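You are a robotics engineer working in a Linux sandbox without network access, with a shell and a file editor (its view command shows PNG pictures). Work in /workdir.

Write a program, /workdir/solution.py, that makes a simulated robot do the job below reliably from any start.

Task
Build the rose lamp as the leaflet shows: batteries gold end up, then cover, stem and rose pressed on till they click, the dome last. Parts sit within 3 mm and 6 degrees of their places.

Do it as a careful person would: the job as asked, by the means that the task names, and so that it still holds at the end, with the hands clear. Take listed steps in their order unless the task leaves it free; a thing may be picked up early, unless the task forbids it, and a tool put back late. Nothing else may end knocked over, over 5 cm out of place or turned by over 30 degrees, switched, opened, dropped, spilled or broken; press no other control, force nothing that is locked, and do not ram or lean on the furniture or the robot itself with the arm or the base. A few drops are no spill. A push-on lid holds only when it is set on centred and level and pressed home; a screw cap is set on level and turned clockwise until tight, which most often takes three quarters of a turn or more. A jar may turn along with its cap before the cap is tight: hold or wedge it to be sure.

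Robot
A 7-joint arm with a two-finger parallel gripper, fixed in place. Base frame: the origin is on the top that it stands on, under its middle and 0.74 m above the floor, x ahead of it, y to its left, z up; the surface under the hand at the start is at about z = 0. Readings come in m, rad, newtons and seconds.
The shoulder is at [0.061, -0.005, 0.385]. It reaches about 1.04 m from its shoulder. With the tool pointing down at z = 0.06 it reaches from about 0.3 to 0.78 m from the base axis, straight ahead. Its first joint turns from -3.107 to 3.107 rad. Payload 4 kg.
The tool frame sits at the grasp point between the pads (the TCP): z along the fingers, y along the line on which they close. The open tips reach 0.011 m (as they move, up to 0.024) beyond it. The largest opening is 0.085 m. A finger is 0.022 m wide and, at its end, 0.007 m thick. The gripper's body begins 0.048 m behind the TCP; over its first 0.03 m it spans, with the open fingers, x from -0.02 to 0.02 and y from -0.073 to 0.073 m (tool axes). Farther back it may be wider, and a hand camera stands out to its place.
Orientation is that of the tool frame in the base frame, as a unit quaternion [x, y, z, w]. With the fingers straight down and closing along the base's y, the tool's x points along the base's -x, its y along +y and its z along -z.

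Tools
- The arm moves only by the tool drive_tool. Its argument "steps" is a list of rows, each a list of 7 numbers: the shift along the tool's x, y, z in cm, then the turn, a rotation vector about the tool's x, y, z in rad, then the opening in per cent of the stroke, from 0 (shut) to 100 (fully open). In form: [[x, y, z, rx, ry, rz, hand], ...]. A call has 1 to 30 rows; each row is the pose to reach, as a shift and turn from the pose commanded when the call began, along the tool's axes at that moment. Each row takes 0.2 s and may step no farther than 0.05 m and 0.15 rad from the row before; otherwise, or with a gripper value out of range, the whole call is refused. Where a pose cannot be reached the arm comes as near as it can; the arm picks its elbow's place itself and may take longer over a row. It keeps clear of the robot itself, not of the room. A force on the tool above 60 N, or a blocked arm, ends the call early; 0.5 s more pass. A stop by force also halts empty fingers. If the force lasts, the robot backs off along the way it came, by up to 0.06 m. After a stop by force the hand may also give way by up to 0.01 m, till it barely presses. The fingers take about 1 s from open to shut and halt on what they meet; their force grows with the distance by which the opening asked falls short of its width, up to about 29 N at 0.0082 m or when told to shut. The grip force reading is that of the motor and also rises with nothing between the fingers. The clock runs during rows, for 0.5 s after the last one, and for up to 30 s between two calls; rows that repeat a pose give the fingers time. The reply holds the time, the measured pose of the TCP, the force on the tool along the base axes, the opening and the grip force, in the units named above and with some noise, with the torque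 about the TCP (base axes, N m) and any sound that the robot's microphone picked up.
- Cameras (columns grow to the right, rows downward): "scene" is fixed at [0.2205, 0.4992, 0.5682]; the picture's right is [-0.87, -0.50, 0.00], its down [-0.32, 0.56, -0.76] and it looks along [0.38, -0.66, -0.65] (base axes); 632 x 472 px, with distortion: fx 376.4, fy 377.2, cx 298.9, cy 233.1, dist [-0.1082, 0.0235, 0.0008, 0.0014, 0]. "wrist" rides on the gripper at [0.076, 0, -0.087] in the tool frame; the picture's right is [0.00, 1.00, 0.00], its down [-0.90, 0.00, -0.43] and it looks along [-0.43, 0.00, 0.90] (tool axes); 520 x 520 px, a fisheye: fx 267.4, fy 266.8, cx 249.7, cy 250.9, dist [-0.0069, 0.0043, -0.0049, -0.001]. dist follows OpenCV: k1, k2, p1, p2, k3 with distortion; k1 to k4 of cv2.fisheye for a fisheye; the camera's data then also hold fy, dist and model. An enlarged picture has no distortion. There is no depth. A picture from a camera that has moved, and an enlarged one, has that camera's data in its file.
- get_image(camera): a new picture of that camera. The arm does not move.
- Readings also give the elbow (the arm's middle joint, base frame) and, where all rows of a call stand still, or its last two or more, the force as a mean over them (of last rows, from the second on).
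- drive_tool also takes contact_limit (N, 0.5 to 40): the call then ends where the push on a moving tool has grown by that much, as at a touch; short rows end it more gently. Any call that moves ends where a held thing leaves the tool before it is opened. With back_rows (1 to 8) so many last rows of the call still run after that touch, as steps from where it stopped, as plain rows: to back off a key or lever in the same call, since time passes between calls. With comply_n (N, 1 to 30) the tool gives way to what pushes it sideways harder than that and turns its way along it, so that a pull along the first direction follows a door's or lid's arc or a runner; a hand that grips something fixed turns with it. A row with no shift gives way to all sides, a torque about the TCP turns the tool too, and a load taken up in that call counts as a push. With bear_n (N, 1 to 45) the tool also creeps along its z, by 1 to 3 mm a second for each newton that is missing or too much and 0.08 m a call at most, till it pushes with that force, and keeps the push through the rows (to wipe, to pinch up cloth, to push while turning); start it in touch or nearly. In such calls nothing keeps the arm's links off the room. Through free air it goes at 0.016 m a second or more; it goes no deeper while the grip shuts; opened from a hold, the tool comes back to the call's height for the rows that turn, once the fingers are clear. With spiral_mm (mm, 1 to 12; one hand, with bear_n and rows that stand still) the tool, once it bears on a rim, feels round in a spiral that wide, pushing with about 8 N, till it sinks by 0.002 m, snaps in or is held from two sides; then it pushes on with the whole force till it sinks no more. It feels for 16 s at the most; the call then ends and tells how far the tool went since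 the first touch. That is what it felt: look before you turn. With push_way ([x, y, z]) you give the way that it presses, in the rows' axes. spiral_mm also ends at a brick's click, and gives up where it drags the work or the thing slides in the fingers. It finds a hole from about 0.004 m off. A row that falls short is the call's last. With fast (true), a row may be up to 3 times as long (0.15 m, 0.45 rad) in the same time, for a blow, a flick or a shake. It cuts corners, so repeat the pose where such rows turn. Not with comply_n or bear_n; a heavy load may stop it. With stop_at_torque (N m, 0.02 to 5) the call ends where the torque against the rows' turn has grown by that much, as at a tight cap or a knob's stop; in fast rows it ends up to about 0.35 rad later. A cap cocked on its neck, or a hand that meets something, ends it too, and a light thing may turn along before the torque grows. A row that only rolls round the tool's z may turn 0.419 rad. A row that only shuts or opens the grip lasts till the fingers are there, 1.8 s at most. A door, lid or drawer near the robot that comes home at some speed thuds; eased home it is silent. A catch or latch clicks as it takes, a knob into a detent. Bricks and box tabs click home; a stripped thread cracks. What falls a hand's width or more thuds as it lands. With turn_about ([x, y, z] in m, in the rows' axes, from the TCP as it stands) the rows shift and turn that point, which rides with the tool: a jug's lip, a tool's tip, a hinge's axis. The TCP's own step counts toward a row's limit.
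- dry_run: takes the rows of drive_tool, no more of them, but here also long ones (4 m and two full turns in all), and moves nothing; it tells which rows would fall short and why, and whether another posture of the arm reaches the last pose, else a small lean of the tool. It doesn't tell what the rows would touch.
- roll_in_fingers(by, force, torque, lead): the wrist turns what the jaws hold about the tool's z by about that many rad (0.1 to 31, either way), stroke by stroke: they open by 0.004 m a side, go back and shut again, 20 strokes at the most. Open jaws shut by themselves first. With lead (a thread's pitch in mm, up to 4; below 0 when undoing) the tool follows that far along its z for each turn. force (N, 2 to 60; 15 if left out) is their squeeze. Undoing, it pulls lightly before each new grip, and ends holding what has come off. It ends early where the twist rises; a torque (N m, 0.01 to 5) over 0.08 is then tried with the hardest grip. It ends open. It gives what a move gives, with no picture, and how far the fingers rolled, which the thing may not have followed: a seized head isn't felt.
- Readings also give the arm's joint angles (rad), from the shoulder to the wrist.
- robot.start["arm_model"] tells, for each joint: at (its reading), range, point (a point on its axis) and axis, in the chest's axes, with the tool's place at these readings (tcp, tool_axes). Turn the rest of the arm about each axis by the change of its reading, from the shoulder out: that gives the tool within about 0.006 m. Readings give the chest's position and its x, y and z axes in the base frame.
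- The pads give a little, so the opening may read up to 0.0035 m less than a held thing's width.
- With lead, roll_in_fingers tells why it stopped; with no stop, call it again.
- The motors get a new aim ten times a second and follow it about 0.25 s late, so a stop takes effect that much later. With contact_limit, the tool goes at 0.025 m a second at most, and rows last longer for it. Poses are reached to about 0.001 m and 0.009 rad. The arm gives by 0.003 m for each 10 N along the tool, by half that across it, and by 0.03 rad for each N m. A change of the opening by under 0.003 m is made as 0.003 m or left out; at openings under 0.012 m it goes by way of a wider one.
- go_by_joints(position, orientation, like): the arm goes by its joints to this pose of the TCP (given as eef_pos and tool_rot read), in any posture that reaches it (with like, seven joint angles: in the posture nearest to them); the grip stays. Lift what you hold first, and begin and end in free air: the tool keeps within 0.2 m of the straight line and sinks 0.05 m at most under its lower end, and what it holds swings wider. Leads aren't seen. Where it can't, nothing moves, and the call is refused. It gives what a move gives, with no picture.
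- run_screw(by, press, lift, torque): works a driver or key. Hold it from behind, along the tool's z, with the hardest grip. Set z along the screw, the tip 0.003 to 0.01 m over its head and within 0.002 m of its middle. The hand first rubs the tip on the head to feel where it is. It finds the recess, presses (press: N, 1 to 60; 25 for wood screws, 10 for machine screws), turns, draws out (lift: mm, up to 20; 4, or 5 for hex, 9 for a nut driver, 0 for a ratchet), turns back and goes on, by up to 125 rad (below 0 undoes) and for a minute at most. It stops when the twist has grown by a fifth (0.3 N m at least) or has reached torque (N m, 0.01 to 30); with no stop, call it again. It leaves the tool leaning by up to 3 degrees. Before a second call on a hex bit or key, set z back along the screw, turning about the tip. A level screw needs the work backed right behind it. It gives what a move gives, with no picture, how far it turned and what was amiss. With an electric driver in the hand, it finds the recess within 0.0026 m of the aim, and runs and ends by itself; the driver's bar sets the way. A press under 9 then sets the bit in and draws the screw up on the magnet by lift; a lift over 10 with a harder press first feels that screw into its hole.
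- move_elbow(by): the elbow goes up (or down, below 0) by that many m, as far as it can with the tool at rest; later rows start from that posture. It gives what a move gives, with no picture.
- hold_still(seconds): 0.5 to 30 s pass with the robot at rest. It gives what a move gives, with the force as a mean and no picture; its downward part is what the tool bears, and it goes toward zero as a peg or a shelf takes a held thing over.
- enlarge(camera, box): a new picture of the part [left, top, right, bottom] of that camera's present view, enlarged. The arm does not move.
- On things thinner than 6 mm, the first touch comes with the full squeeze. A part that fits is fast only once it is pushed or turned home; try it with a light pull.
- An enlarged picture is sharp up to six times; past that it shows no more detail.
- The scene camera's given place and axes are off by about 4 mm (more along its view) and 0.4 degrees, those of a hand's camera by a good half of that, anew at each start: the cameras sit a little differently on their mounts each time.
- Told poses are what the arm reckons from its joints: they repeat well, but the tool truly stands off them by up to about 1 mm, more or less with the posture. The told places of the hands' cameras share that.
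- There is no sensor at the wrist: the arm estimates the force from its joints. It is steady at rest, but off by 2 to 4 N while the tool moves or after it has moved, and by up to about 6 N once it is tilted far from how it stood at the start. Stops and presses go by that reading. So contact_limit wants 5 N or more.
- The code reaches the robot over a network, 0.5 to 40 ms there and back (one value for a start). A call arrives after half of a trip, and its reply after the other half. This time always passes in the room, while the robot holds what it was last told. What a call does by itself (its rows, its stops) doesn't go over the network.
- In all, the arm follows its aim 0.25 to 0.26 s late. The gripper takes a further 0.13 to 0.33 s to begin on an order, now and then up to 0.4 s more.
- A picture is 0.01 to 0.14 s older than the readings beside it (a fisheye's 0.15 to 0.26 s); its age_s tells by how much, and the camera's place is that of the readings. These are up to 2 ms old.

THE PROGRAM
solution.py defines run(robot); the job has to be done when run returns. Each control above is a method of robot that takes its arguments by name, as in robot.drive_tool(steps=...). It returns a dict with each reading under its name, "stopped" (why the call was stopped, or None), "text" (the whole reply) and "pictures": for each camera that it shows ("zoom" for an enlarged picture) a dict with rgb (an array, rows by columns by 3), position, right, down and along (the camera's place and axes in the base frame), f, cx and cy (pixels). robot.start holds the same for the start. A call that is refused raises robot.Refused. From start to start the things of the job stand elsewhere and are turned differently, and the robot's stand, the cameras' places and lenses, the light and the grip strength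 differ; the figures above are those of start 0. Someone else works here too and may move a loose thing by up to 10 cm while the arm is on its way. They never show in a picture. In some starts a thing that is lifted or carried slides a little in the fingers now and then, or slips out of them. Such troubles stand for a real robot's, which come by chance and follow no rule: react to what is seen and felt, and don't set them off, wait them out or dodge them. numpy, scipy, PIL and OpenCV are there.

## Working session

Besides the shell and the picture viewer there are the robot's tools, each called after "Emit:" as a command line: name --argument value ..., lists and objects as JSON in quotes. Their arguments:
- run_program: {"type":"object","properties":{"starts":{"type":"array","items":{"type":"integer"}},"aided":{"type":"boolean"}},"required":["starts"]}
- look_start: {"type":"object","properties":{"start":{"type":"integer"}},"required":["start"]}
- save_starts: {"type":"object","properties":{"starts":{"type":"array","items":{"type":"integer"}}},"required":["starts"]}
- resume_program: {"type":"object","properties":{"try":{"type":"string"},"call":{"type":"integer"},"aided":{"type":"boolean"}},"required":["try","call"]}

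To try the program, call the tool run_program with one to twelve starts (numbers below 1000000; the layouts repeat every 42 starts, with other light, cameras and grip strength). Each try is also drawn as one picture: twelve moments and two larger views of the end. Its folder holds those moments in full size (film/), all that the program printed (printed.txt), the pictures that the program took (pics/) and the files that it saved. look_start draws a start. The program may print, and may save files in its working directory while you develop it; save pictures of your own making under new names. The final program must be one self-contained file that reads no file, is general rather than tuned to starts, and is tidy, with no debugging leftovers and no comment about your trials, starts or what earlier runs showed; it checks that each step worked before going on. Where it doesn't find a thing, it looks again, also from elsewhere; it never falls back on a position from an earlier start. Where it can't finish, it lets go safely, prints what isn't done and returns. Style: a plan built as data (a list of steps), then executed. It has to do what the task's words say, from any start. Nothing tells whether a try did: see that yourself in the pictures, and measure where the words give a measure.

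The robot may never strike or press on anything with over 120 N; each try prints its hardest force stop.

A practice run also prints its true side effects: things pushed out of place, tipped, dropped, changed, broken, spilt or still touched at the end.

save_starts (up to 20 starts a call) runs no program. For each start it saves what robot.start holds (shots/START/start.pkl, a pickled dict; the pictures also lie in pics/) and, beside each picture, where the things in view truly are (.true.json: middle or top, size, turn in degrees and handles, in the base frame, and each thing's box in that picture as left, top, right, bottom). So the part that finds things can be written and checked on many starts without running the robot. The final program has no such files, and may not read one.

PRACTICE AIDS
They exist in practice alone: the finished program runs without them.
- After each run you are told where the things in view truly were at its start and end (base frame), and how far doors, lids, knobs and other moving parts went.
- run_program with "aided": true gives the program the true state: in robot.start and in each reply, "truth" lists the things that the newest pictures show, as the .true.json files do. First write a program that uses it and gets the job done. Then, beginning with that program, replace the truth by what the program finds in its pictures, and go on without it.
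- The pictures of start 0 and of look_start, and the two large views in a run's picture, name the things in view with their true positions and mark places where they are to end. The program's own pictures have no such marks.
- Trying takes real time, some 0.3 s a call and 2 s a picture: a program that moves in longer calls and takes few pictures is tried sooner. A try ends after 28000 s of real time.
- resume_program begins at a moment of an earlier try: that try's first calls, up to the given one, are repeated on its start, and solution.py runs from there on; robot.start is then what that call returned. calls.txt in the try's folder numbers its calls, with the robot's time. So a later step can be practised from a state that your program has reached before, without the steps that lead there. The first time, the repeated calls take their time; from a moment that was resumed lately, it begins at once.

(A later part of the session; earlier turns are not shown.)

```bash
cd /workdir && cat src/h_plan.py src/e_kit.py dev/hooks.py dev/ed.py dev/pics.py
```

```text
# ---------------------------------------------------------------- choosing grasps

Grasp = namedtuple("Grasp", "tool width cost")  # the tool's pose in the part's axes
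Stance = namedtuple("Stance", "cost tool opening")  # the tool's pose in the room, and how far the fingers may open
Move = namedtuple("Move", "cost grasp stance end")  # with the stance that comes next, and the part's pose at the end
HOP = 0.04  # the hand comes down on a stance, and leaves it, from this height


@lru_cache(maxsize=None)
def grasps_of(name):
    """All the ways to hold a kind of part."""
    grasps = []
    for grip in KIT[name].grips:
        width, depth = grip.width / 1000, grip.depth / 1000
        if grip.turn is None:
            for share, aside, side in product((1, 0.5), (0, 0.005, -0.005), (1, -1)):
                R = np.column_stack([[0, side, 0], [0, 0, side], [1, 0, 0]])
                place = [share * depth - tip_reach(width), aside, width / 2]
                grasps.append(Grasp(Pose(place, R), width, 1.8 - 0.4 * share + 20 * abs(aside)))
            continue
        span, window = np.array(grip.span) / 1000, np.array(grip.window) / 1000
        for pitch in rad(np.arange(-170, 181, 10)):
            R = aim(0, pitch)
            tip = span.mean() * UP + 0.009 * R[:, 2]
            rise, side = PAD * abs(np.sin(pitch)), np.sign(pitch)
            tip[2] = np.clip(tip[2], window[0] + rise, max(window[0] + rise, window[1] - rise))
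            if abs(np.sin(pitch)) > 0.49:
                tip[0] = side * min(side * tip[0], depth - PAD * abs(np.cos(pitch)))
            x, _, z = ((np.linspace(*span, 40)[:, None] * UP - tip) @ R).T
            touch = np.mean((np.abs(x) < PAD) & (z < 0) & (z > -0.036)) * np.ptp(span)
            if touch > 0.006:
                tool = Pose([0, 0, 0], rot_z(rad(grip.turn))) @ Pose(tip - tip_reach(width) * R[:, 2], R)
                grasps.append(Grasp(tool, width, 0.002 / min(touch, 0.012) + 0.3 * max(0, 4.5 - grip.depth)))
    return grasps


@lru_cache(maxsize=None)
def turns_about_z(count):
    return np.array([rot_z(2 * np.pi * k / count) for k in range(count)])


class Planner:
    """Finds the grasp and the arm's stances to move one part from a pose to another.
    It may reckon without another part, and with some slack where the fingers could brush past things."""

    def __init__(self, room, thing, without=None, slack=0.0):
        self.room, self.thing, self.slack = room, thing, slack
        self.obstacles = Solids(room.solids(thing, without))
        self.reachable, self.best = {}, {}

    def options(self, grasp, pose):
        """The tool poses within reach that have this grasp on the part, each with a cost, cheapest first."""
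        if (grasp, pose) not in self.reachable:
            if self.thing.name == "leaf":
                turns = turns_about_z(2)
            else:
                count = 24 if abs(pose.axis[2]) > 0.9 else 72
                turns = rot_z(np.arctan2(pose.R[2, 1], pose.R[2, 0])) @ turns_about_z(count)
            turned = pose.R @ turns
            _, roll, down = (turned[:, 2] @ grasp.tool.R).T
            options = []
            for k in np.flatnonzero((np.abs(roll) < 0.3) & (down < 0.02)):
                tool = Pose(pose.p, turned[k]) @ grasp.tool
                ease = self.room.chain.ease(tool)
                if ease > 0.1:
                    lean = angle_between(tool.axis, -UP)
                    options.append((lean ** 2 + 2 * abs(roll[k]) + 2 * max(0, 0.3 - ease) + 0.15 * max(0, 1 - ease), tool))
            self.reachable[grasp, pose] = sorted(options, key=lambda option: option[0])
        return self.reachable[grasp, pose]

    def stance(self, grasp, pose):
        """The best of the options that keeps clear of all else, or None."""
        if (grasp, pose) not in self.best:
            best = None
            for cost, tool in self.options(grasp, pose):
                if best and cost >= best.cost:
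                    break
                if self.room.clearance(self.obstacles, tool, grasp.width) < -self.slack:
                    continue
                for spare, worry in ((0.016, 0.0), (0.007, 0.3)):
                    gap = min(self.room.clearance(self.obstacles, tool.raised(height), grasp.width + spare)
                              for height in (0.003, 0.02, HOP))
                    total = cost + worry + 1.5 * max(0, 1 - gap / 0.0045)
                    if gap > 0.001 - self.slack and (best is None or total < best.cost):
                        best = Stance(total, tool, grasp.width + spare)
                    if gap > 0.004:
                        break
            self.best[grasp, pose] = best
        return self.best[grasp, pose]

    def move(self, start, end, limit=np.inf):
        """The cheapest move between two poses of the part (from None: as it is held) that costs less than the limit."""
        grasps, poses = (grasps_of(self.thing.name), [start, end]) if start else ([self.room.grasp], [end])
        bounds = [(grasp.cost + sum(self.options(grasp, pose)[0][0] for pose in poses), grasp)
                  for grasp in grasps if all(self.options(grasp, pose) for pose in poses)]
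        best = None
        for bound, grasp in sorted(bounds, key=lambda pair: pair[0]):
            if bound < limit and all(self.stance(grasp, pose) for pose in poses):
                stances = [self.stance(grasp, pose) for pose in poses]
                cost = grasp.cost + sum(stance.cost for stance in stances)
                if cost < limit:
                    limit, best = cost, Move(cost, grasp, stances[0], end)
        return best

    def resting_poses(self):
        """Poses in which the part may be put down on the free table."""
        poses = []
        for spot, (tilt, foot) in product(self.room.free_spots(self.thing), self.thing.kind.rests):
            for yaw in np.arange(12) * np.pi / 6 if tilt % 180 else [0]:
                R = rot_z(yaw) @ rot_y(rad(tilt))
                poses.append(Pose(spot + foot / 1000 * UP - R[:, 2] * [1, 1, 0] * self.thing.length / 2, R))
        return poses

    def next_move(self, seat):
        """Straight to the seat or, where there is none or that is too awkward, to a handy pose on the table."""
        start = None if self.thing is self.room.held else self.thing.pose
        best = seat and self.move(start, seat)
        limit = best.cost - 0.7 if best else np.inf
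        if limit < 1.8:
            return best
        for rest in self.resting_poses():
            first = self.move(start, rest, limit)
            if first:
                second = seat and self.move(rest, seat, limit - first.cost)
                total = first.cost + (second.cost if second else 20 + 5 * angle_between(rest.axis, UP))
                if total < limit:
                    best, limit = first, total
        return best


# ---------------------------------------------------------------- the kit (shapes in mm, from each part's foot)

FELT, DECK, BOARD_TOP = 0.034, 0.040, 0.018
BOARD = np.array([0.1, 0.145, 0.0])  # half its size
BOARD_SHAPE = Shape(*[(colour, skin((-0.1, 0.1, -0.145, 0.145, z), (-0.1, 0.1, -0.145, 0.145, BOARD_TOP), 0.025), 0)
                      for colour, z in (("plywood", 0.0), ("board", BOARD_TOP))])
WELLS = [0.0175 * level(rad(t)) for t in (90, 210, 330)]
SLOTS = [np.array([x, 0.0, 0.0]) for x in (-0.038, 0.038)]

# colours: those that it is found by; the first of them lies round the height `middle`
# bulk:    blocks (half x, half y, from z, to z) and cylinders (radius, from z, to z) that enclose it
# rests:   each way that it can rest, as the tilt in degrees and the height of its foot
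# socket:  the depth of its hole in the parts board
Kind = namedtuple("Kind", "count shape colours middle bulk rests socket grips")

# The pads close on a `width` and should touch between the heights `span`. Their tips stay within the
# heights `window` and, coming from the side, pass the axis by `depth` at most. `turn` (degrees about
# the axis) is the closing line's; None closes on the two ends.
Grip = namedtuple("Grip", "width span window depth turn", defaults=[0])

KIT = {
    "base": Kind(
        1, Shape(barrel("brown", (62, 0), (63, 3), (63, 10), (58, 25.5)), barrel("brown", (47.5, 25.5), (47.5, 34)),
                 disc("green", 47.5, 34), barrel("hole", (26.2, 34), (26.2, 40)), disc("grey", 26.2, 40),
                 *[disc("hole", 7.4, 40.01, 1, 1000 * well[:2]) for well in WELLS],
                 *[block("hole", (1000 * x - 1.6, -5, 34.01), (1000 * x + 1.6, 5, 34.01), 1) for x, _, _ in SLOTS]),
        ("green",), 34, [(63, 0, 27), (47.5, 27, 34), (26.2, 34, 40)], [(0, 0)], None, []),
    "dome": Kind(
        1, Shape(barrel("brass", (52, 0), (52, 4)), disc("glass", 49.5, 4), barrel("gold", (5.9, 121), (4.5, 130)),
                 barrel("gold", (8, 130), (10, 132), (10, 141), (8, 143))),
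        ("gold",), 134, [(52, 0, 100), (42, 100, 115), (25, 115, 121), (10, 121, 143)], [(0, 0)], None,
        [Grip(20, (131, 142), (125, 200), 20)]),
    "cover": Kind(
        1, Shape(barrel("green", (30, 0), (30, 28), (24, 34.5), (5.5, 37)), disc("gold", 5.5, 37.1)),
        ("green", "gold"), 18, [(30, 0, 37)], [(0, 0), (90, 30), (180, 37)], None,
        [Grip(60, (8, 28), (10, 30), 20)]),
    "rose": Kind(
        1, Shape(barrel("green", (9, 0), (9, 11)), disc("hole", 2.7, -0.01, -1),
                 barrel("red", (9, 11), (14, 13), (20, 21), (21.3, 30), (15, 38), (8, 40))),
        ("red", "green"), 26, [(9, 0, 11), (21.5, 11, 40)], [(0, 0), (90, 21), (180, 40)], None,
        [Grip(43, (22, 34), (17, 38), 18)]),
    "leaf": Kind(
        2, Shape(sheet("green", [(7.2, 22.8), (10.3, 26.6), (14.2, 31.8), (17.3, 37.8), (19.4, 44.3), (20.1, 50.8),
                                 (19.5, 57.8), (17.7, 64.6), (13.6, 72), (6.8, 67.1), (2.4, 61.3), (0, 57.1)]),
                 block("green", (-2, -7, 12), (2, 7, 26)), block("green", (-1.3, -4.6, 0), (1.3, 4.6, 12))),
        ("green",), 43, [(2, 7, 0, 26), (3, 20, 26, 62), (3, 17, 62, 72)], [(90, 2)], 12, [Grip(2, (52, 62), (52, 200), 20, 90)]),
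    "battery": Kind(
        3, Shape(barrel("navy", (6.5, 0), (7, 0.6), (7, 33)), barrel("gold", (7, 33), (7, 48.6)),
                 disc("shine", 6.95, 48.6), barrel("steel", (2.6, 49), (2.6, 50.4))),
        ("gold", "navy"), 41, [(7, 0, 50.5)], [(0, 0), (90, 7), (180, 50.5)], 14,
        [Grip(14, (37, 49), (37, 200), 5.5), Grip(14, (12, 44), (12, 48), 5.5), Grip(50.5, None, None, 5.5, None)]),
    "stem": Kind(
        1, Shape(barrel("steel", (2.3, 0), (2.9, 0.8), (2.9, 11)), barrel("green", (6, 11), (6, 31), (5.5, 33)),
                 barrel("white", (2.5, 33), (2.5, 42.6), (1.5, 43.8))),
        ("green",), 22, [(3, 0, 11), (6, 11, 33), (2.5, 33, 44)], [(90, 6)], 11,
        [Grip(12, (16, 32), (17, 200), 4.5), Grip(12, (14, 32), (13.5, 200), 4.5), Grip(12, (14, 32), (13.5, 200), 2.5),
         Grip(44, None, None, 4.5, None)]),
}


class Thing:
    """A part of the kit, its pose and the height of what it rests on."""

    def __init__(self, name, pose, floor=0.0):
        self.name, self.kind, self.pose, self.floor = name, KIT[name], pose, floor
        self.seat = None  # its pose on the base, once it is fitted
        self.views = []  # the close pictures that its pose was measured in

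    @property
    def middle(self):
        return self.pose.at([0, 0, self.kind.middle / 1000])

    @property
    def length(self):
        return self.kind.bulk[-1][-1] / 1000

    @property
    def centre(self):
        return self.pose.at([0, 0, self.length / 2])

    @property
    def radius(self):
        """That of a ball round its centre that holds it."""
        return np.hypot(self.length / 2, max(max(block[:-2]) for block in self.kind.bulk) / 1000)

    def blocks(self):
        for *half, low, high in self.kind.bulk:
            yield (np.array([-half[0], -half[-1], low]) / 1000, np.array([half[0], half[-1], high]) / 1000,
                   len(half) == 1)

    def solids(self):
        return [solid(self.pose, *block) for block in self.blocks()]

    def points(self):
        """Points on its bulk, in its own axes."""
        return np.vstack([skin((-x, x, -y, y, low[2]), (-x, x, -y, y, z), 0.012, rounded)
                          for low, (x, y, z), rounded in self.blocks()])

# ---- development hooks
import time, traceback, pickle, os
np.set_printoptions(precision=1,suppress=True,linewidth=170)
NAMES={'base':'lamp base','dome':'lamp dome','cover':'battery cover','rose':'lamp rose','leaf':'leaf pick','battery':'battery','stem':'light stem'}
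LOG=open('log.txt','w'); G={'truth':[],'n':0,'t0':time.time(),'pics':0}
def log(*a): print('[%d p%d %.0f/%.0fs]'%(G['n'],G['pics'],G.get('t',0),time.time()-G['t0']),*a,file=LOG,flush=True)
def err(th):
    c=[t for t in G['truth'] if t['name']==NAMES[th.name]]
    if not c: return ''
    t=min(c,key=lambda t:np.linalg.norm(th.centre-t['centre']))
    return 'err%s tilt %.0f/%s yaw %.0f/%s'%(1000*(th.centre-t['centre']),np.degrees(angle_between(th.pose.axis,UP)),t['tilt'],np.degrees(th.pose.yaw if abs(th.pose.axis[2])>.7 else np.arctan2(*th.pose.axis[1::-1])),t['yaw'])
class Spy:
    def __init__(s,r): s.r=r; s.start=r.start; s.Refused=r.Refused; G['truth']=r.start.get('truth',[])
    def __getattr__(s,n):
        f=getattr(s.r,n)
        def g(**k):
            r=f(**k); G['n']+=1; G['t']=r.get('t',G.get('t'))
            if r.get('pictures'): G['pics']+=1
            if r.get('pictures') and 'truth' in r: G['truth']=r['truth']
            o={a:b for a,b in k.items() if a not in('steps','push_way')}
            if n=='drive_tool' and (o or r['stopped'] or r.get('heard')):
                if 'contact_limit' not in o or r['stopped'] or r.get('heard'):
                    log('     ',n,o,'p',1000*np.array(r['eef_pos']),'F',r['contact_force'],'op %.1f'%(1000*r['opening']),(r['stopped'] or '').split(':',1)[-1].split(';')[0].replace('the force on the tool changed by as much as was asked','touch'),r.get('heard') or '')
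            return r
        return g
def hook(cls,name,after=None,before=None):
    f=getattr(cls,name)
    def g(self,*a,**k):
        b=before(self,*a,**k) if before else None
        r=f(self,*a,**k)
        if after: after(self,r,b,*a,**k)
        return r
    setattr(cls,name,g)
_fit=fit_outline
def fit_outline(shape,pose,views,*a,**k):
    p,s=_fit(shape,pose,views,*a,**k); G['share']=s; G['fit']=(pose,p); G.setdefault('fits',[]).append((G['pics'],[n for n in KIT if KIT[n].shape is shape],pose.p,pose.R,p.p,p.R,s,len(views),views[0].mount.copy())); return p,s
def st(s,room): return 'c%.1f lean %.0f roll %.0f ease %.2f op %.0f'%(s.cost,np.degrees(angle_between(s.tool.axis,-UP)),np.degrees(s.tool.R[2,1]),room.chain.ease(s.tool),1000*s.opening)
def moved(): a,b=G['fit']; return 'share %.2f moved %s rot %s'%(G['share'],1000*(b.p-a.p),np.degrees(turn_of(b.R@a.R.T)))
hook(Scout,'measure',lambda s,r,b,th: log('  measure',th.name,r,'floor',th.floor,'share %.2f'%G.get('share',0),err(th),1000*s.eye.mount if th.name=='base' else ''))
hook(Scout,'find_missing',lambda s,r,b,v: log('  found',len(v),[t.name+str(np.round(1000*t.centre).astype(int)) for t in s.room.things if t not in b],'missing',[n for n in KIT if s.room.missing(n)]),lambda s,v:list(s.room.things))
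hook(Scout,'place_board',lambda s,r,b,v: log('  board',len(v),moved()))
hook(Scout,'find_fixtures',lambda s,r,b: log('fixtures',1000*s.room.board.p,np.degrees(s.room.board.yaw),1000*(s.room.board.inv()@s.room.leaflet).p))
hook(Builder,'pick',lambda s,r,b,th,m: log('  picked: last look',moved(),'op %.1f'%(1000*s.arm.opening),'g',s.arm.now['grip_force']),lambda s,th,m: log('  pick',th.name,'w%.0f'%(1000*m.grasp.width),st(m.stance,s.room),'to',1000*m.end.p))
hook(Builder,'check_hold',lambda s,r,b,v: log('   hold share %.2f'%G['share'],'moved',1000*(s.room.grasp.tool.inv().p-b.p),'rot',np.degrees(turn_of(s.room.grasp.tool.inv().R@b.R.T)),err(s.room.held)),lambda s,v:s.room.grasp.tool.inv())
hook(Builder,'line_up',lambda s,r,b,step,tool: (G.update(tool=r),log('   base',moved(),err(s.room.base))))
hook(Builder,'insert',lambda s,r,b,step,x: log('  inserted',s.arm.clicked,'left',1000*(s.arm.pose.p-G['tool'].p),'F',s.arm.now['contact_force']),lambda s,step,x: log('  insert',st(x,s.room)))
hook(Builder,'put_down',None,lambda s,m: log('  put down',st(m.stance,s.room),1000*m.end.p,m.end.axis))
hook(Builder,'is_seated',lambda s,r,b,step,th: log('  seated',r,moved(),err(th)))
hook(Builder,'recover',None,lambda s: log('TROUBLE',sys.exc_info()[1]))
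hook(Builder,'perform',None,lambda s,step: log('STEP',step.title))
import sys, builtins
def print(*a,**k):
    if 'file' in k or not str(a[0]).startswith('Done'): builtins.print(*a,**k)
_run=run
def run(robot):
    try: _run(Spy(robot))
    finally:
        log('end'); pickle.dump(G.get('fits'),open('fits.pkl','wb'))
def ed(name,*pairs):
    import glob
    p=glob.glob(f'/workdir/src/{name}_*.py')[0] if len(name)==1 else name; s=open(p).read()
    for a,b in zip(pairs[::2],pairs[1::2]):
        if isinstance(a,tuple):
            i=s.index(a[0]); j=s.index(a[1],i) if a[1] else len(s); s=s[:i]+b+s[j:]
        else:
            assert s.count(a)==1,(s.count(a),a); s=s.replace(a,b)
    open(p,'w').write(s)
# usage: pics.py run cols size p1 p2 a-b ...  (p = picture counter of log.txt)
import cv2,glob,numpy as np,sys
d=sorted(glob.glob(f'/workdir/runs/{sys.argv[1]}'))[-1]; cols,size=int(sys.argv[2]),int(sys.argv[3])
f=sorted(glob.glob(f'{d}/pics/*.png'),key=lambda x:int(x.split('/')[-1].split('_')[0]))[1:]
ks=[k for a in sys.argv[4:] for k in range(int(a.split('-')[0]),int(a.split('-')[-1])+1)]
ims=[]
for k in ks:
    i=cv2.imread(f[k]); s=size/max(i.shape[:2]); i=cv2.resize(i,None,fx=s,fy=s,interpolation=cv2.INTER_AREA)
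    o=np.zeros((size,size,3),np.uint8); o[:i.shape[0],:i.shape[1]]=i[:size,:size]
    cv2.putText(o,'p%d '%k+f[k].split('/')[-1][:-4],(4,16),0,0.5,(0,255,255),1); ims.append(o)
while len(ims)%cols: ims.append(ims[0]*0)
cv2.imwrite('/workdir/tmp/a.png',np.vstack([np.hstack(ims[i:i+cols]) for i in range(0,len(ims),cols)]))
```

```bash
cd /workdir && cat src/c_cam.py src/d_shape.py src/f_find.py dev/rp.py
```

```text
# ---------------------------------------------------------------- pictures

def soft(x, width):
    return np.clip(0.5 + x / (2 * width), 0, 1)


def sample(image, pixels):
    pixels = pixels.astype(np.float32)
    return cv2.remap(image, pixels[..., 0], pixels[..., 1], cv2.INTER_LINEAR, borderMode=cv2.BORDER_REPLICATE)


def hues(rgb):
    """For each pixel: log(red / green), log(blue / green) and the brightness, 1 for the lit table."""
    rgb = cv2.GaussianBlur(np.asarray(rgb, np.float32), (0, 0), 0.8) + 4
    light = rgb.max(axis=2) / max(np.percentile(rgb[::4, ::4, 0], 90), 130)
    return np.log(rgb[..., 0] / rgb[..., 1]), np.log(rgb[..., 2] / rgb[..., 1]), light


def tint_of(rgb):
    """A camera's colour cast, judged by the wooden table."""
    a, b, light = hues(rgb)
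    wood = (a > 0.02) & (a < 0.25) & (a - b > 0.25) & (a - b < 0.55) & (light > 0.7)
    return (np.median(a[wood]) - 0.12, np.median(b[wood]) + 0.25) if wood.sum() > 500 else (0.0, 0.0)


# How much a pixel looks like a colour, from its hues.
COLOURS = {
    "green": lambda a, b, v: soft(np.minimum(-a, 0.02 - b) - 0.07, 0.05) * soft(-a - b - 0.14, 0.06),
    "red": lambda a, b, v: soft(a - 0.75, 0.15) * soft(a - b - 0.6, 0.15) * soft(b + 0.45, 0.15),
    "gold": lambda a, b, v: soft(-b - 0.47, 0.09) * soft(a + 0.03, 0.05) * soft(-b - 1.6 * a, 0.1) * soft(v - 0.3, 0.1),
    "navy": lambda a, b, v: soft(0.43 - v, 0.07) * soft(b + 0.16, 0.06) * soft(0.2 - a, 0.05) * soft(a + 1.5 * b + 0.15, 0.1),
    "brown": lambda a, b, v: soft(a - 0.24, 0.06) * soft(0.75 - a, 0.1) * soft(b + 0.55, 0.1) * soft(0.85 - v, 0.1),
    "grey": lambda a, b, v: soft(0.13 - np.abs(a), 0.05) * soft(0.17 - np.abs(b), 0.05) * soft(0.7 - v, 0.1),
    "hole": lambda a, b, v: soft(0.24 - v, 0.08),
    "board": lambda a, b, v: soft(b - a - 0.01, 0.025) * soft(0.1 - np.abs(b), 0.03) * soft(v - 0.35, 0.08),
    "paper": lambda a, b, v: soft(b + 0.16, 0.04) * soft(a - b - 0.02, 0.03) * soft(v - 0.55, 0.1),
    "table": lambda a, b, v: soft(a - b - 0.26, 0.04) * soft(b + 0.42, 0.05) * soft(0.24 - a, 0.04) * soft(v - 0.35, 0.1),
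}


class View:
    """One picture with its camera. For the wrist camera, mount holds the correction of its told place
    (first three numbers) and axes (last three), and opening tells where the fingers hide things."""

    def __init__(self, data, tint=None, mount=None, opening=None):
        self.rgb = np.asarray(data["rgb"])
        self.tint = tint or tint_of(self.rgb)
        u, _, v = np.linalg.svd(np.column_stack([data["right"], data["down"], data["along"]]))
        self.told = Pose(data["position"], u @ v)
        self.mount = mount
        tool = self.told @ CAMERA.inv()
        self.hand = [] if opening is None else [solid(tool, *corners) for corners in hand_blocks(opening)]
        self.f = np.array([data["f"], data.get("fy", data["f"])])
        self.centre = np.array([data["cx"], data["cy"]])
        self.model = data.get("model")
        self.dist = np.array(data["dist"], float) if self.model else None
        self.size = np.array(self.rgb.shape[1::-1])
        self.maps = {}

    @property
    def pose(self):
        return self.told if self.mount is None else self.told @ Pose(self.mount[:3], spin(self.mount[3:]))

    def pixels(self, points, pose=None):
        pose = pose or self.pose
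        v = (np.asarray(points, float) - pose.p) @ pose.R
        if self.model == "fisheye":
            r = np.maximum(np.linalg.norm(v[..., :2], axis=-1, keepdims=True), 1e-12)
            t = np.minimum(np.arctan2(r, v[..., 2:]), 1.45)
            xy = v[..., :2] / r * t * (1 + sum(k * t ** (2 * i + 2) for i, k in enumerate(self.dist)))
        else:
            xy = v[..., :2] / np.maximum(v[..., 2:], 1e-4)
            if self.model:
                square = np.minimum(np.sum(xy ** 2, axis=-1, keepdims=True), 3.0)
                xy = xy * (1 + self.dist[0] * square + self.dist[1] * square ** 2)
        return xy * self.f + self.centre

    def rays(self, pixels):
        xy = (np.asarray(pixels, float) - self.centre) / self.f
        if self.model == "fisheye":
            r = t = np.maximum(np.linalg.norm(xy, axis=-1, keepdims=True), 1e-12)
            for _ in range(5):
                t = r / (1 + sum(k * t ** (2 * i + 2) for i, k in enumerate(self.dist)))
            v = np.concatenate([xy / r * np.sin(t), np.cos(t)], -1)
        else:
            v = unit(np.concatenate([xy, np.ones_like(xy[..., :1])], -1))
        return v @ self.pose.R.T

    def ground(self, pixels, height):
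        """Where the rays through these pixels meet a level plane."""
        rays, eye = self.rays(pixels), self.pose.p
        return eye + rays * (height - eye[2]) / np.minimum(rays[..., 2:], -1e-3)

    def shows(self, pixels, margin=0):
        return np.all((pixels >= margin) & (pixels <= self.size - 1 - margin), axis=-1)

    def colour(self, name):
        """How much each pixel looks like a colour, from 0 to 1."""
        if name not in self.maps:
            a, b, light = hues(self.rgb)
            self.maps[name] = COLOURS[name](a - self.tint[0], b - self.tint[1], light).astype(np.float32)
        return self.maps[name]

    def clear(self):
        """The pixels that show the room, not the hand or the rim of the lens."""
        if "clear" not in self.maps:
            grid = np.stack(np.meshgrid(*[np.arange(1.5, n, 4) for n in self.size]), -1)
            rays, eye = self.rays(grid).reshape(-1, 3), self.told.p
            clear = rays @ self.told.axis > np.cos(rad(61))
            if self.hand:
                clear &= ~Solids(self.hand).hide(eye, eye + rays, 0.002)
            self.maps["clear"] = cv2.resize(clear.reshape(grid.shape[:2]).astype(np.uint8), self.rgb.shape[1::-1]) > 0
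        return self.maps["clear"]


class Eye:
    """The wrist camera. Its pictures lag, so the arm rests a moment before each."""

    def __init__(self, arm):
        self.arm = arm
        self.mount = np.zeros(6)
        self.lens = View(arm.robot.start["pictures"]["wrist"])

    def view(self, data):
        return View(data, self.lens.tint, self.mount, self.arm.opening)

    def whole(self):
        self.arm.follow([self.arm.pose])
        return self.view(self.arm.robot.get_image(camera="wrist")["pictures"]["wrist"])

    def scene(self):
        return View(self.arm.robot.get_image(camera="scene")["pictures"]["scene"])

    def zoom(self, point, radius):
        """An enlarged picture of the ball of this radius round a point."""
        self.arm.follow([self.arm.pose])
        camera = self.arm.pose @ CAMERA
        half = np.clip(self.lens.f[0] * radius / np.linalg.norm(point - camera.p), 40, 170)
        middle = np.clip(self.lens.pixels(point, camera), half, self.lens.size - 1 - half)
        box = [int(round(x)) for x in (*(middle - half), *(middle + half))]
        return self.view(self.arm.robot.enlarge(camera="wrist", box=box)["pictures"]["zoom"])


# ---------------------------------------------------------------- shapes and their outlines

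def ring(radius, z, at=(0.0, 0.0)):
    t = np.linspace(0, 2 * np.pi, 48, endpoint=False)
    return np.column_stack([at[0] + radius * np.cos(t), at[1] + radius * np.sin(t), np.full(len(t), z)])


def barrel(colour, *profile):
    """A convex solid of revolution from its (radius, height) corners, in mm."""
    return colour, np.vstack([ring(r, z) for r, z in profile]) / 1000, 0


def disc(colour, radius, z, facing=1, at=(0.0, 0.0)):
    """A round mark that is seen from above (facing 1) or from below (-1), in mm."""
    return colour, ring(radius, z, at) / 1000, facing


def block(colour, low, high, facing=0):
    return colour, np.array(list(product(*zip(low, high)))) / 1000, facing


def sheet(colour, outline):
    """A flat figure in the y-z plane, from one half of its outline, in mm."""
    yz = np.vstack([outline, np.array(outline)[::-1] * [-1, 1]])
    return colour, np.column_stack([np.zeros(len(yz)), yz]) / 1000, None


class Shape:
    """A thing drawn as coloured patches (colour, points, facing), stacked along its z axis.
    A patch is the hull of its points; one with facing None is a flat polygon."""

    def __init__(self, *patches):
        self.colours = np.array([patch[0] for patch in patches] + [""])
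        self.vague = np.array([patch[0] not in COLOURS for patch in patches] + [False])
        self.facing = [patch[2] for patch in patches]
        self.points = np.vstack([patch[1] for patch in patches])
        self.first = np.cumsum([0] + [len(patch[1]) for patch in patches])
        self.height = np.array([patch[1][:, 2].mean() for patch in patches])

    def draw(self, pixels, eye_height, size):
        """From its points' pixels: a picture of patch numbers (-1 outside) and each patch's border."""
        pixels = np.clip(pixels, -3000, 3000)
        labels = np.full(size[::-1], -1, np.int16)
        borders = []
        for k in np.argsort(-np.abs(self.height - eye_height), kind="stable"):
            if self.facing[k] and self.facing[k] * (eye_height - self.height[k]) <= 0:
                continue
            index = np.arange(self.first[k], self.first[k + 1])
            if self.facing[k] is not None:
                index = index[cv2.convexHull(pixels[index].astype(np.float32), returnPoints=False)[:, 0]]
            cv2.fillPoly(labels, [np.round(pixels[index] * 16).astype(np.int32)], int(k), shift=4)
            borders.append((k, index))
        return labels, borders

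    def stamp(self, view, pose, floor=0.0):
        """The part of a picture round the thing, as slices, and the patch numbers there."""
        points = pose.at(self.points)
        points[:, 2] = np.maximum(points[:, 2], floor)
        pixels, eye = view.pixels(points), view.pose.p
        margin = 2 + 0.005 * view.f[0] / np.linalg.norm(pose.p - eye)
        low = np.clip(pixels.min(axis=0) - margin, 0, view.size - 1).astype(int)
        high = np.clip(pixels.max(axis=0) + margin + 1, low + 1, view.size).astype(int)
        labels, _ = self.draw(pixels - low, (eye - pose.p) @ pose.axis, tuple(high - low))
        return (slice(low[1], high[1]), slice(low[0], high[0])), labels

    def outline(self, view, pose, blockers=(), spacing=5.0):
        """Points on the visible borders between colours: their places on the thing, their outward
        normals in the picture and the colours inside and outside."""
        pixels, eye = np.clip(view.pixels(pose.at(self.points)), -3000, 3000), view.pose.p
        labels, borders = self.draw(pixels, (eye - pose.p) @ pose.axis, tuple(view.size))
        rank = np.full(len(self.colours), -1)
        rank[[k for k, _ in borders]] = np.arange(len(borders))
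        rows = []
        for k, i in borders:
            j = np.roll(i, -1)
            edge = pixels[j] - pixels[i]
            length = np.linalg.norm(edge, axis=1)
            ends = np.cumsum(length)
            marks = np.arange(spacing / 2, ends[-1], spacing)
            side = np.searchsorted(ends, marks)
            rest = ((ends[side] - marks) / length[side])[:, None]
            sense = np.sign(np.sum(pixels[i, 0] * pixels[j, 1] - pixels[j, 0] * pixels[i, 1]))
            rows.append(np.column_stack([self.points[i[side]] * rest + self.points[j[side]] * (1 - rest),
                                         sense * unit(edge[side][:, ::-1] * [1, -1]), np.full(len(side), k)]))
        rows = np.vstack(rows)
        at = view.pixels(pose.at(rows[:, :3]))
        keep = view.shows(at, 6)
        if view.hand or blockers:
            keep &= ~Solids([*view.hand, *blockers]).hide(eye, pose.at(rows[:, :3]))
        local, normal, patch, at = rows[keep, :3], rows[keep, 3:5], rows[keep, 5].astype(int), at[keep]
        inner, outer = (labels[tuple(np.round(at + s * normal).astype(int).T[::-1])] for s in (-2, 2))
        keep = (inner == patch) & (self.colours[outer] != self.colours[patch]) & (rank[outer] < rank[patch])
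        return local[keep], normal[keep], self.colours[patch[keep]], self.colours[outer[keep]]


def find_edges(view, at, normal, inside, outside, reach):
    """Searches along each normal for the border. Gives its offset in pixels and its strength."""
    width = 2 if reach <= 4 else 4
    steps = np.arange(-reach - width - 1, reach + width + 2, dtype=np.float32)
    tangent = normal[:, ::-1] * [1, -1]
    lines = at[:, None] + steps[None, :, None] * normal[:, None]

    def jump(profile):
        total = np.cumsum(profile, axis=1)
        n = len(steps) - 2 * width
        before = total[:, width - 1:width - 1 + n] - total[:, :n] + profile[:, :n]
        return (total[:, 2 * width:] - total[:, width:width + n] - before) / width

    rgb = sum(sample(view.rgb, lines + s * tangent[:, None]).astype(np.float32) for s in (-1.5, 0, 1.5)) / 3
    contrast = np.linalg.norm(jump(rgb), axis=2)
    fits = np.zeros(lines.shape[:2], np.float32)
    for names, sign in ((inside, -1), (outside, 1)):
        for name in set(names) & set(COLOURS):
            fits[names == name] += sign * sample(view.colour(name), lines[names == name])
    offsets = steps[width:-width]
    score = (np.clip(jump(fits), -0.1, 1) + 0.15) * np.sqrt(contrast) * np.exp(-0.4 * (offsets / (reach + 1)) ** 2)
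    rows = np.arange(len(at))
    best = 1 + np.argmax(score[:, 1:-1], axis=1)
    for _ in range(2):
        near = np.clip(best[:, None] + [-1, 0, 1], 1, len(offsets) - 2)
        best = near[rows, np.argmax(contrast[rows[:, None], near], axis=1)]
    left, peak, right = (contrast[rows, best + s] for s in (-1, 0, 1))
    shift = np.clip(0.5 * (left - right) / np.minimum(left - 2 * peak + right, -1e-3), -1, 1)
    strength = soft(peak - 14, 8) * (peak >= np.maximum(left, right)) * soft(score[rows, best] - 1.2, 1.0)
    return offsets[best] + shift, strength


def fit_outline(shape, pose, views, leeway, frame=None, reach=0.006, blockers=(), mount=None):
    """Moves a shape till its outline lies on the edges in the pictures.

    leeway tells how far the given pose may be off: shifts along and turns about the axes of the
    frame. With mount, the wrist camera's correction is fitted too, in place.
    Gives the pose and the share of the outline that lies on an edge."""
    frame = frame or Pose(pose.p)
    scale = np.array([*leeway, *([0.003] * 3 + [0.005] * 3 if mount is not None else [])], float)
    x = np.zeros(len(scale))
    if mount is not None:
        x[6:] = mount / scale[6:]

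    def place(x):
        step = x * scale
        if mount is not None:
            mount[:] = step[6:]
        return frame @ Pose(step[:3], spin(step[3:6])) @ frame.inv() @ pose

    def misses(x):
        now = place(x)
        return np.concatenate([np.sum((view.pixels(now.at(local)) - goal) * normal, axis=1)
                               for view, local, normal, goal in edges])

    for span in [reach / 2 ** k for k in range(6) if reach / 2 ** k > 0.0006] + [0.0005]:
        now, edges, strength, spread = place(x), [], [], []
        for view in views:
            local, normal, inside, outside = shape.outline(view, now, blockers)
            if len(local):
                per_metre = view.f[0] / np.linalg.norm(now.at(local.mean(axis=0)) - view.pose.p)
                pixels = int(np.clip(round(span * per_metre), 3, 60))
                at = view.pixels(now.at(local))
                offset, found = find_edges(view, at, normal, inside, outside, pixels)
                edges.append((view, local, normal, at + normal * offset[:, None]))
                strength += list(found)
                spread += [max(0.7, pixels / 5)] * len(found)
        if len(strength) < 12:
            return now, 0.0
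        strength, spread = np.array(strength), np.array(spread)
        for widen in (3.0, 1.5, 1.0, 1.0):
            miss = misses(x) / spread
            slope = np.column_stack([(misses(x + 1e-3 * e) / spread - miss) / 1e-3 for e in np.eye(len(x))])
            weight = 0.25 * strength / (1 + (miss / widen) ** 2) ** 1.5
            x = x - np.linalg.solve(slope.T @ (slope * weight[:, None]) + np.eye(len(x)), slope.T @ (weight * miss) + x)
    return place(x), float(np.mean((strength > 0.3) & (np.abs(misses(x)) < 1.5)))


# ---------------------------------------------------------------- finding things

CELL = 0.005
GRID = np.stack(np.meshgrid(np.arange(-0.2, 1.15, CELL), np.arange(-1.0, 1.0, CELL), [0.0]), -1)[:, :, 0]


def map_of(views, colour, height=0.0):
    """A colour as seen from straight above, for what lies at this height."""
    total, count = np.zeros((2, *GRID.shape[:2]), np.float32)
    for view in views:
        pixels = view.pixels(GRID + height * UP)
        seen = view.shows(pixels) * sample(view.clear().astype(np.float32), pixels)
        total += seen * sample(view.colour(colour), pixels)
        count += seen
    return total / np.maximum(count, 1)


def match_plate(image, fields, turn):
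    """Where a pattern of rectangles (weight, x from, x to, y from, y to) fits a map best, and how well."""
    reach = int(np.hypot(*np.abs(np.array(fields)[:, 1:].reshape(-1, 2, 2)).max(axis=(0, 2))) / CELL) + 1
    offsets = CELL * np.stack(np.meshgrid(*[np.arange(-reach, reach + 1)] * 2, [0]), -1)[:, :, 0]

    def best_at(yaw):
        x, y, _ = np.moveaxis(offsets @ rot_z(yaw), -1, 0)
        pattern = sum(w * soft(np.minimum(x - x0, x1 - x), CELL / 2) * soft(np.minimum(y - y0, y1 - y), CELL / 2)
                      for w, x0, x1, y0, y1 in fields)
        score = cv2.filter2D(image, -1, pattern / pattern.clip(0).sum(), borderType=cv2.BORDER_CONSTANT)
        cell = np.unravel_index(score.argmax(), score.shape)
        return score[cell], yaw, cell

    _, yaw, _ = max(map(best_at, np.arange(0, turn, rad(6))))
    score, yaw, cell = max(map(best_at, yaw + rad(np.arange(-4, 5))))
    return Pose(GRID[cell], rot_z(yaw)), score


def find_board(views):
    x, y, _ = BOARD
    fields = [(2, -x, x, -y, y), (-1, -x - 0.03, x + 0.03, -y - 0.03, y + 0.03)]
    return match_plate(map_of(views, "board", BOARD_TOP), fields, np.pi)


def find_table(views):
    """The cells of the grid that show the bare table."""
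    _, labels, stats, _ = cv2.connectedComponentsWithStats((map_of(views, "table") > 0.5).astype(np.uint8))
    return (labels == 1 + np.argmax([*stats[1:, cv2.CC_STAT_AREA], 0])).astype(np.uint8)


def find_leaflet(views, table):
    """The middle of the leaflet's lower edge, with y pointing to its back."""
    within = np.zeros_like(table)
    if table.any():
        cv2.fillConvexPoly(within, cv2.convexHull(cv2.findNonZero(table)), 1)
    fields = [(2, -0.21, 0.21, 0, 0.04), (-1, -0.25, 0.25, -0.03, 0.04)]
    image = cv2.erode(within, np.ones((5, 5))) * map_of(views, "paper") - table
    return match_plate(image / 2, fields, 2 * np.pi)


class Search:
    """Looks for parts in some pictures, leaving out what the known things account for."""

    def __init__(self, room, views, known):
        self.room, self.views, self.known = room, views, list(known)
        self.masks = {}

    def free(self, view, colour):
        if (view, colour) not in self.masks:
            taken = np.zeros(view.rgb.shape[:2], np.uint8)
            for thing in self.known:
                if colour in thing.kind.colours and (thing.middle - view.pose.p) @ view.pose.axis > 0.03:
                    window, labels = thing.kind.shape.stamp(view, thing.pose, thing.floor)
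                    width = 1 + 2 * int(1 + 0.002 * view.f[0] / np.linalg.norm(thing.middle - view.pose.p))
                    mine = (thing.kind.shape.colours == colour)[labels].astype(np.uint8)
                    taken[window] |= cv2.dilate(mine, np.ones((width, width), np.uint8))
            self.masks[view, colour] = view.clear() & (taken == 0)
        return self.masks[view, colour]

    def agreement(self, thing, view):
        """How well the colours in a picture agree with a thing, from 0 to 1; None where it can't tell."""
        if not view.shows(view.pixels(thing.middle), 8):
            return None
        shape = thing.kind.shape
        window, labels = shape.stamp(view, thing.pose, thing.floor)
        both = either = shown = drawn = 0
        for colour in thing.kind.colours:
            mine = (shape.colours == colour)[labels]
            free = self.free(view, colour)[window] & ~shape.vague[labels]
            seen = view.colour(colour)[window] * free
            area, overlap = np.count_nonzero(mine & free), seen[mine].sum()
            both, either = both + overlap, either + area + seen.sum() - overlap
            shown, drawn = shown + area, drawn + np.count_nonzero(mine)
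        return both / either if shown > max(10, 0.4 * drawn) else None

    def likeness(self, thing):
        """The agreement over all pictures, leaving out the worst few: there it may be hidden."""
        scores = sorted(s for s in (self.agreement(thing, view) for view in self.views) if s is not None)
        scores = scores[len(scores) // 3:]
        return sum(scores) / max(len(scores), min(2, len(self.views)))

    def blobs(self, view, kind):
        """The middles of the patches in a picture that have the colour and about the size of a kind."""
        colour = kind.colours[0]
        mask = ((view.colour(colour) > 0.4) & self.free(view, colour)).astype(np.uint8)
        _, _, stats, centres = cv2.connectedComponentsWithStats(mask)
        spots = view.ground(centres[1:], kind.middle / 1000)
        size = np.sqrt(stats[1:, cv2.CC_STAT_AREA]) * np.linalg.norm(spots - view.pose.p, axis=1) / view.f[0]
        return centres[1:][(size > max(0.005, 0.6e-3 * kind.bulk[-1][0])) & (size < 0.11) & (stats[1:, -1] > 12)]

    def guesses(self, name, view, pixel):
        """For each way that a part may rest under a pixel: the part, turned in the ways that differ."""
        kind = KIT[name]
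        for floor in (0.0, BOARD_TOP, FELT, DECK):
            rests = list(kind.rests)
            if floor == BOARD_TOP and kind.socket:
                rests.append((0, -kind.socket))
            for tilt, foot in rests:
                R = rot_y(rad(tilt))
                spot = view.ground(pixel, floor + (foot + kind.middle * R[2, 2]) / 1000)
                if self.room.may_rest(spot, floor):
                    yaws = np.arange(12) * np.pi / 6 if tilt % 180 else [0] if name != "leaf" else np.arange(8) * np.pi / 8
                    turned = [rot_z(yaw) @ R for yaw in yaws]
                    yield [Thing(name, Pose(spot - R[:, 2] * kind.middle / 1000, R), floor) for R in turned]

    def polish(self, thing):
        """Shifts and turns a guess for as long as it gets more likely."""
        best = self.likeness(thing)
        turns = thing.name == "leaf" or abs(thing.pose.axis[2]) < 0.95
        moves = [(0.002, 0, 0), (0, 0.002, 0), (0, 0, 0.16)][:3 if turns else 2]
        for scale, move, sign in product((1, 1, 0.5), moves, (1, -1)):
            x, y, yaw = scale * sign * np.array(move)
            for _ in range(4):
                about = Pose(thing.middle)
                other = Thing(thing.name, about @ Pose([x, y, 0], rot_z(yaw)) @ about.inv() @ thing.pose, thing.floor)
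                score = self.likeness(other)
                if score <= best:
                    break
                best, thing = score, other
        return best, thing

    def candidates(self, name, near=None, radius=0.03):
        """The likely places of a kind, best first, each with its likeness."""
        found, tried = [], set()
        for view in self.views:
            for pixel in self.blobs(view, KIT[name]):
                for turned in self.guesses(name, view, pixel):
                    spot = turned[0].middle
                    cell = (*np.round(spot / [0.004, 0.004, 0.001]), len(turned))
                    if cell in tried or (near is not None and np.linalg.norm((spot - near)[:2]) > radius):
                        continue
                    score, k = max((self.agreement(thing, view) or 0, k) for k, thing in enumerate(turned))
                    if score > 0.15:
                        tried.add(cell)
                        found.append((self.likeness(turned[k]), turned[k]))
        chosen = []
        for score, thing in sorted(found, key=lambda pair: -pair[0]):
            if score > 0.12 and len(chosen) < 4 + 2 * KIT[name].count and not any(
                    np.all(np.abs(thing.middle - other.middle) < [0.01, 0.01, 0.001]) for other in chosen):
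                chosen.append(thing)
        return sorted(map(self.polish, chosen), key=lambda pair: -pair[0])

    def accept(self, thing):
        self.known.append(thing)
        self.masks = {key: mask for key, mask in self.masks.items() if key[1] not in thing.kind.colours}
from load import *
import time,re
g=src(); globals().update(g)
NAMES={'base':'lamp base','dome':'lamp dome','cover':'battery cover','rose':'lamp rose','leaf':'leaf pick','battery':'battery','stem':'light stem'}
class Run:
    def __init__(s,name):
        s.d=sorted(glob.glob(f'/workdir/runs/{name}'))[-1]; s.s=int(s.d.split('start')[1])
        s.f=sorted(glob.glob(f'{s.d}/pics/*.png'),key=lambda x:(int(x.split('/')[-1].split('_')[0]),x))[1:]
        s.mount=np.zeros(6); s.tint=None; s.tint=s.view(0).tint
    def data(s,k):
        j=json.load(open(s.f[k][:-4]+'.json')); j['rgb']=cv2.imread(s.f[k])[:,:,::-1].copy(); return j
    def view(s,k,op=0.016): return View(s.data(k),s.tint,s.mount,op)
    def whole(s,a,b): return [s.view(k) for k in range(a,min(b+1,len(s.f))) if 'wrist' in s.f[k]]
    def room(s):
        r=Room(Chain(start(s.s%42 if s.s%42<31 else 0))); vs=s.whole(1,3); r.table=find_table(vs); r.board=find_board(vs)[0]; r.leaflet=find_leaflet(vs,r.table)[0]; return r
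def over(shape,pose,v,blockers=(),col=(0,255,255),im=None):
    im=v.rgb.copy() if im is None else im
    local,n,i,o=shape.outline(v,pose,blockers)
    for p in v.pixels(pose.at(local)): cv2.circle(im,(int(round(p[0]*16)),int(round(p[1]*16))),14,col,-1,cv2.LINE_AA,4)
    return im
def crop(im,c,h):
    c=np.round(c).astype(int); return cv2.copyMakeBorder(im,h+600,h+600,h+600,h+600,0)[c[1]+600:c[1]+2*h+600,c[0]+600:c[0]+2*h+600]
```

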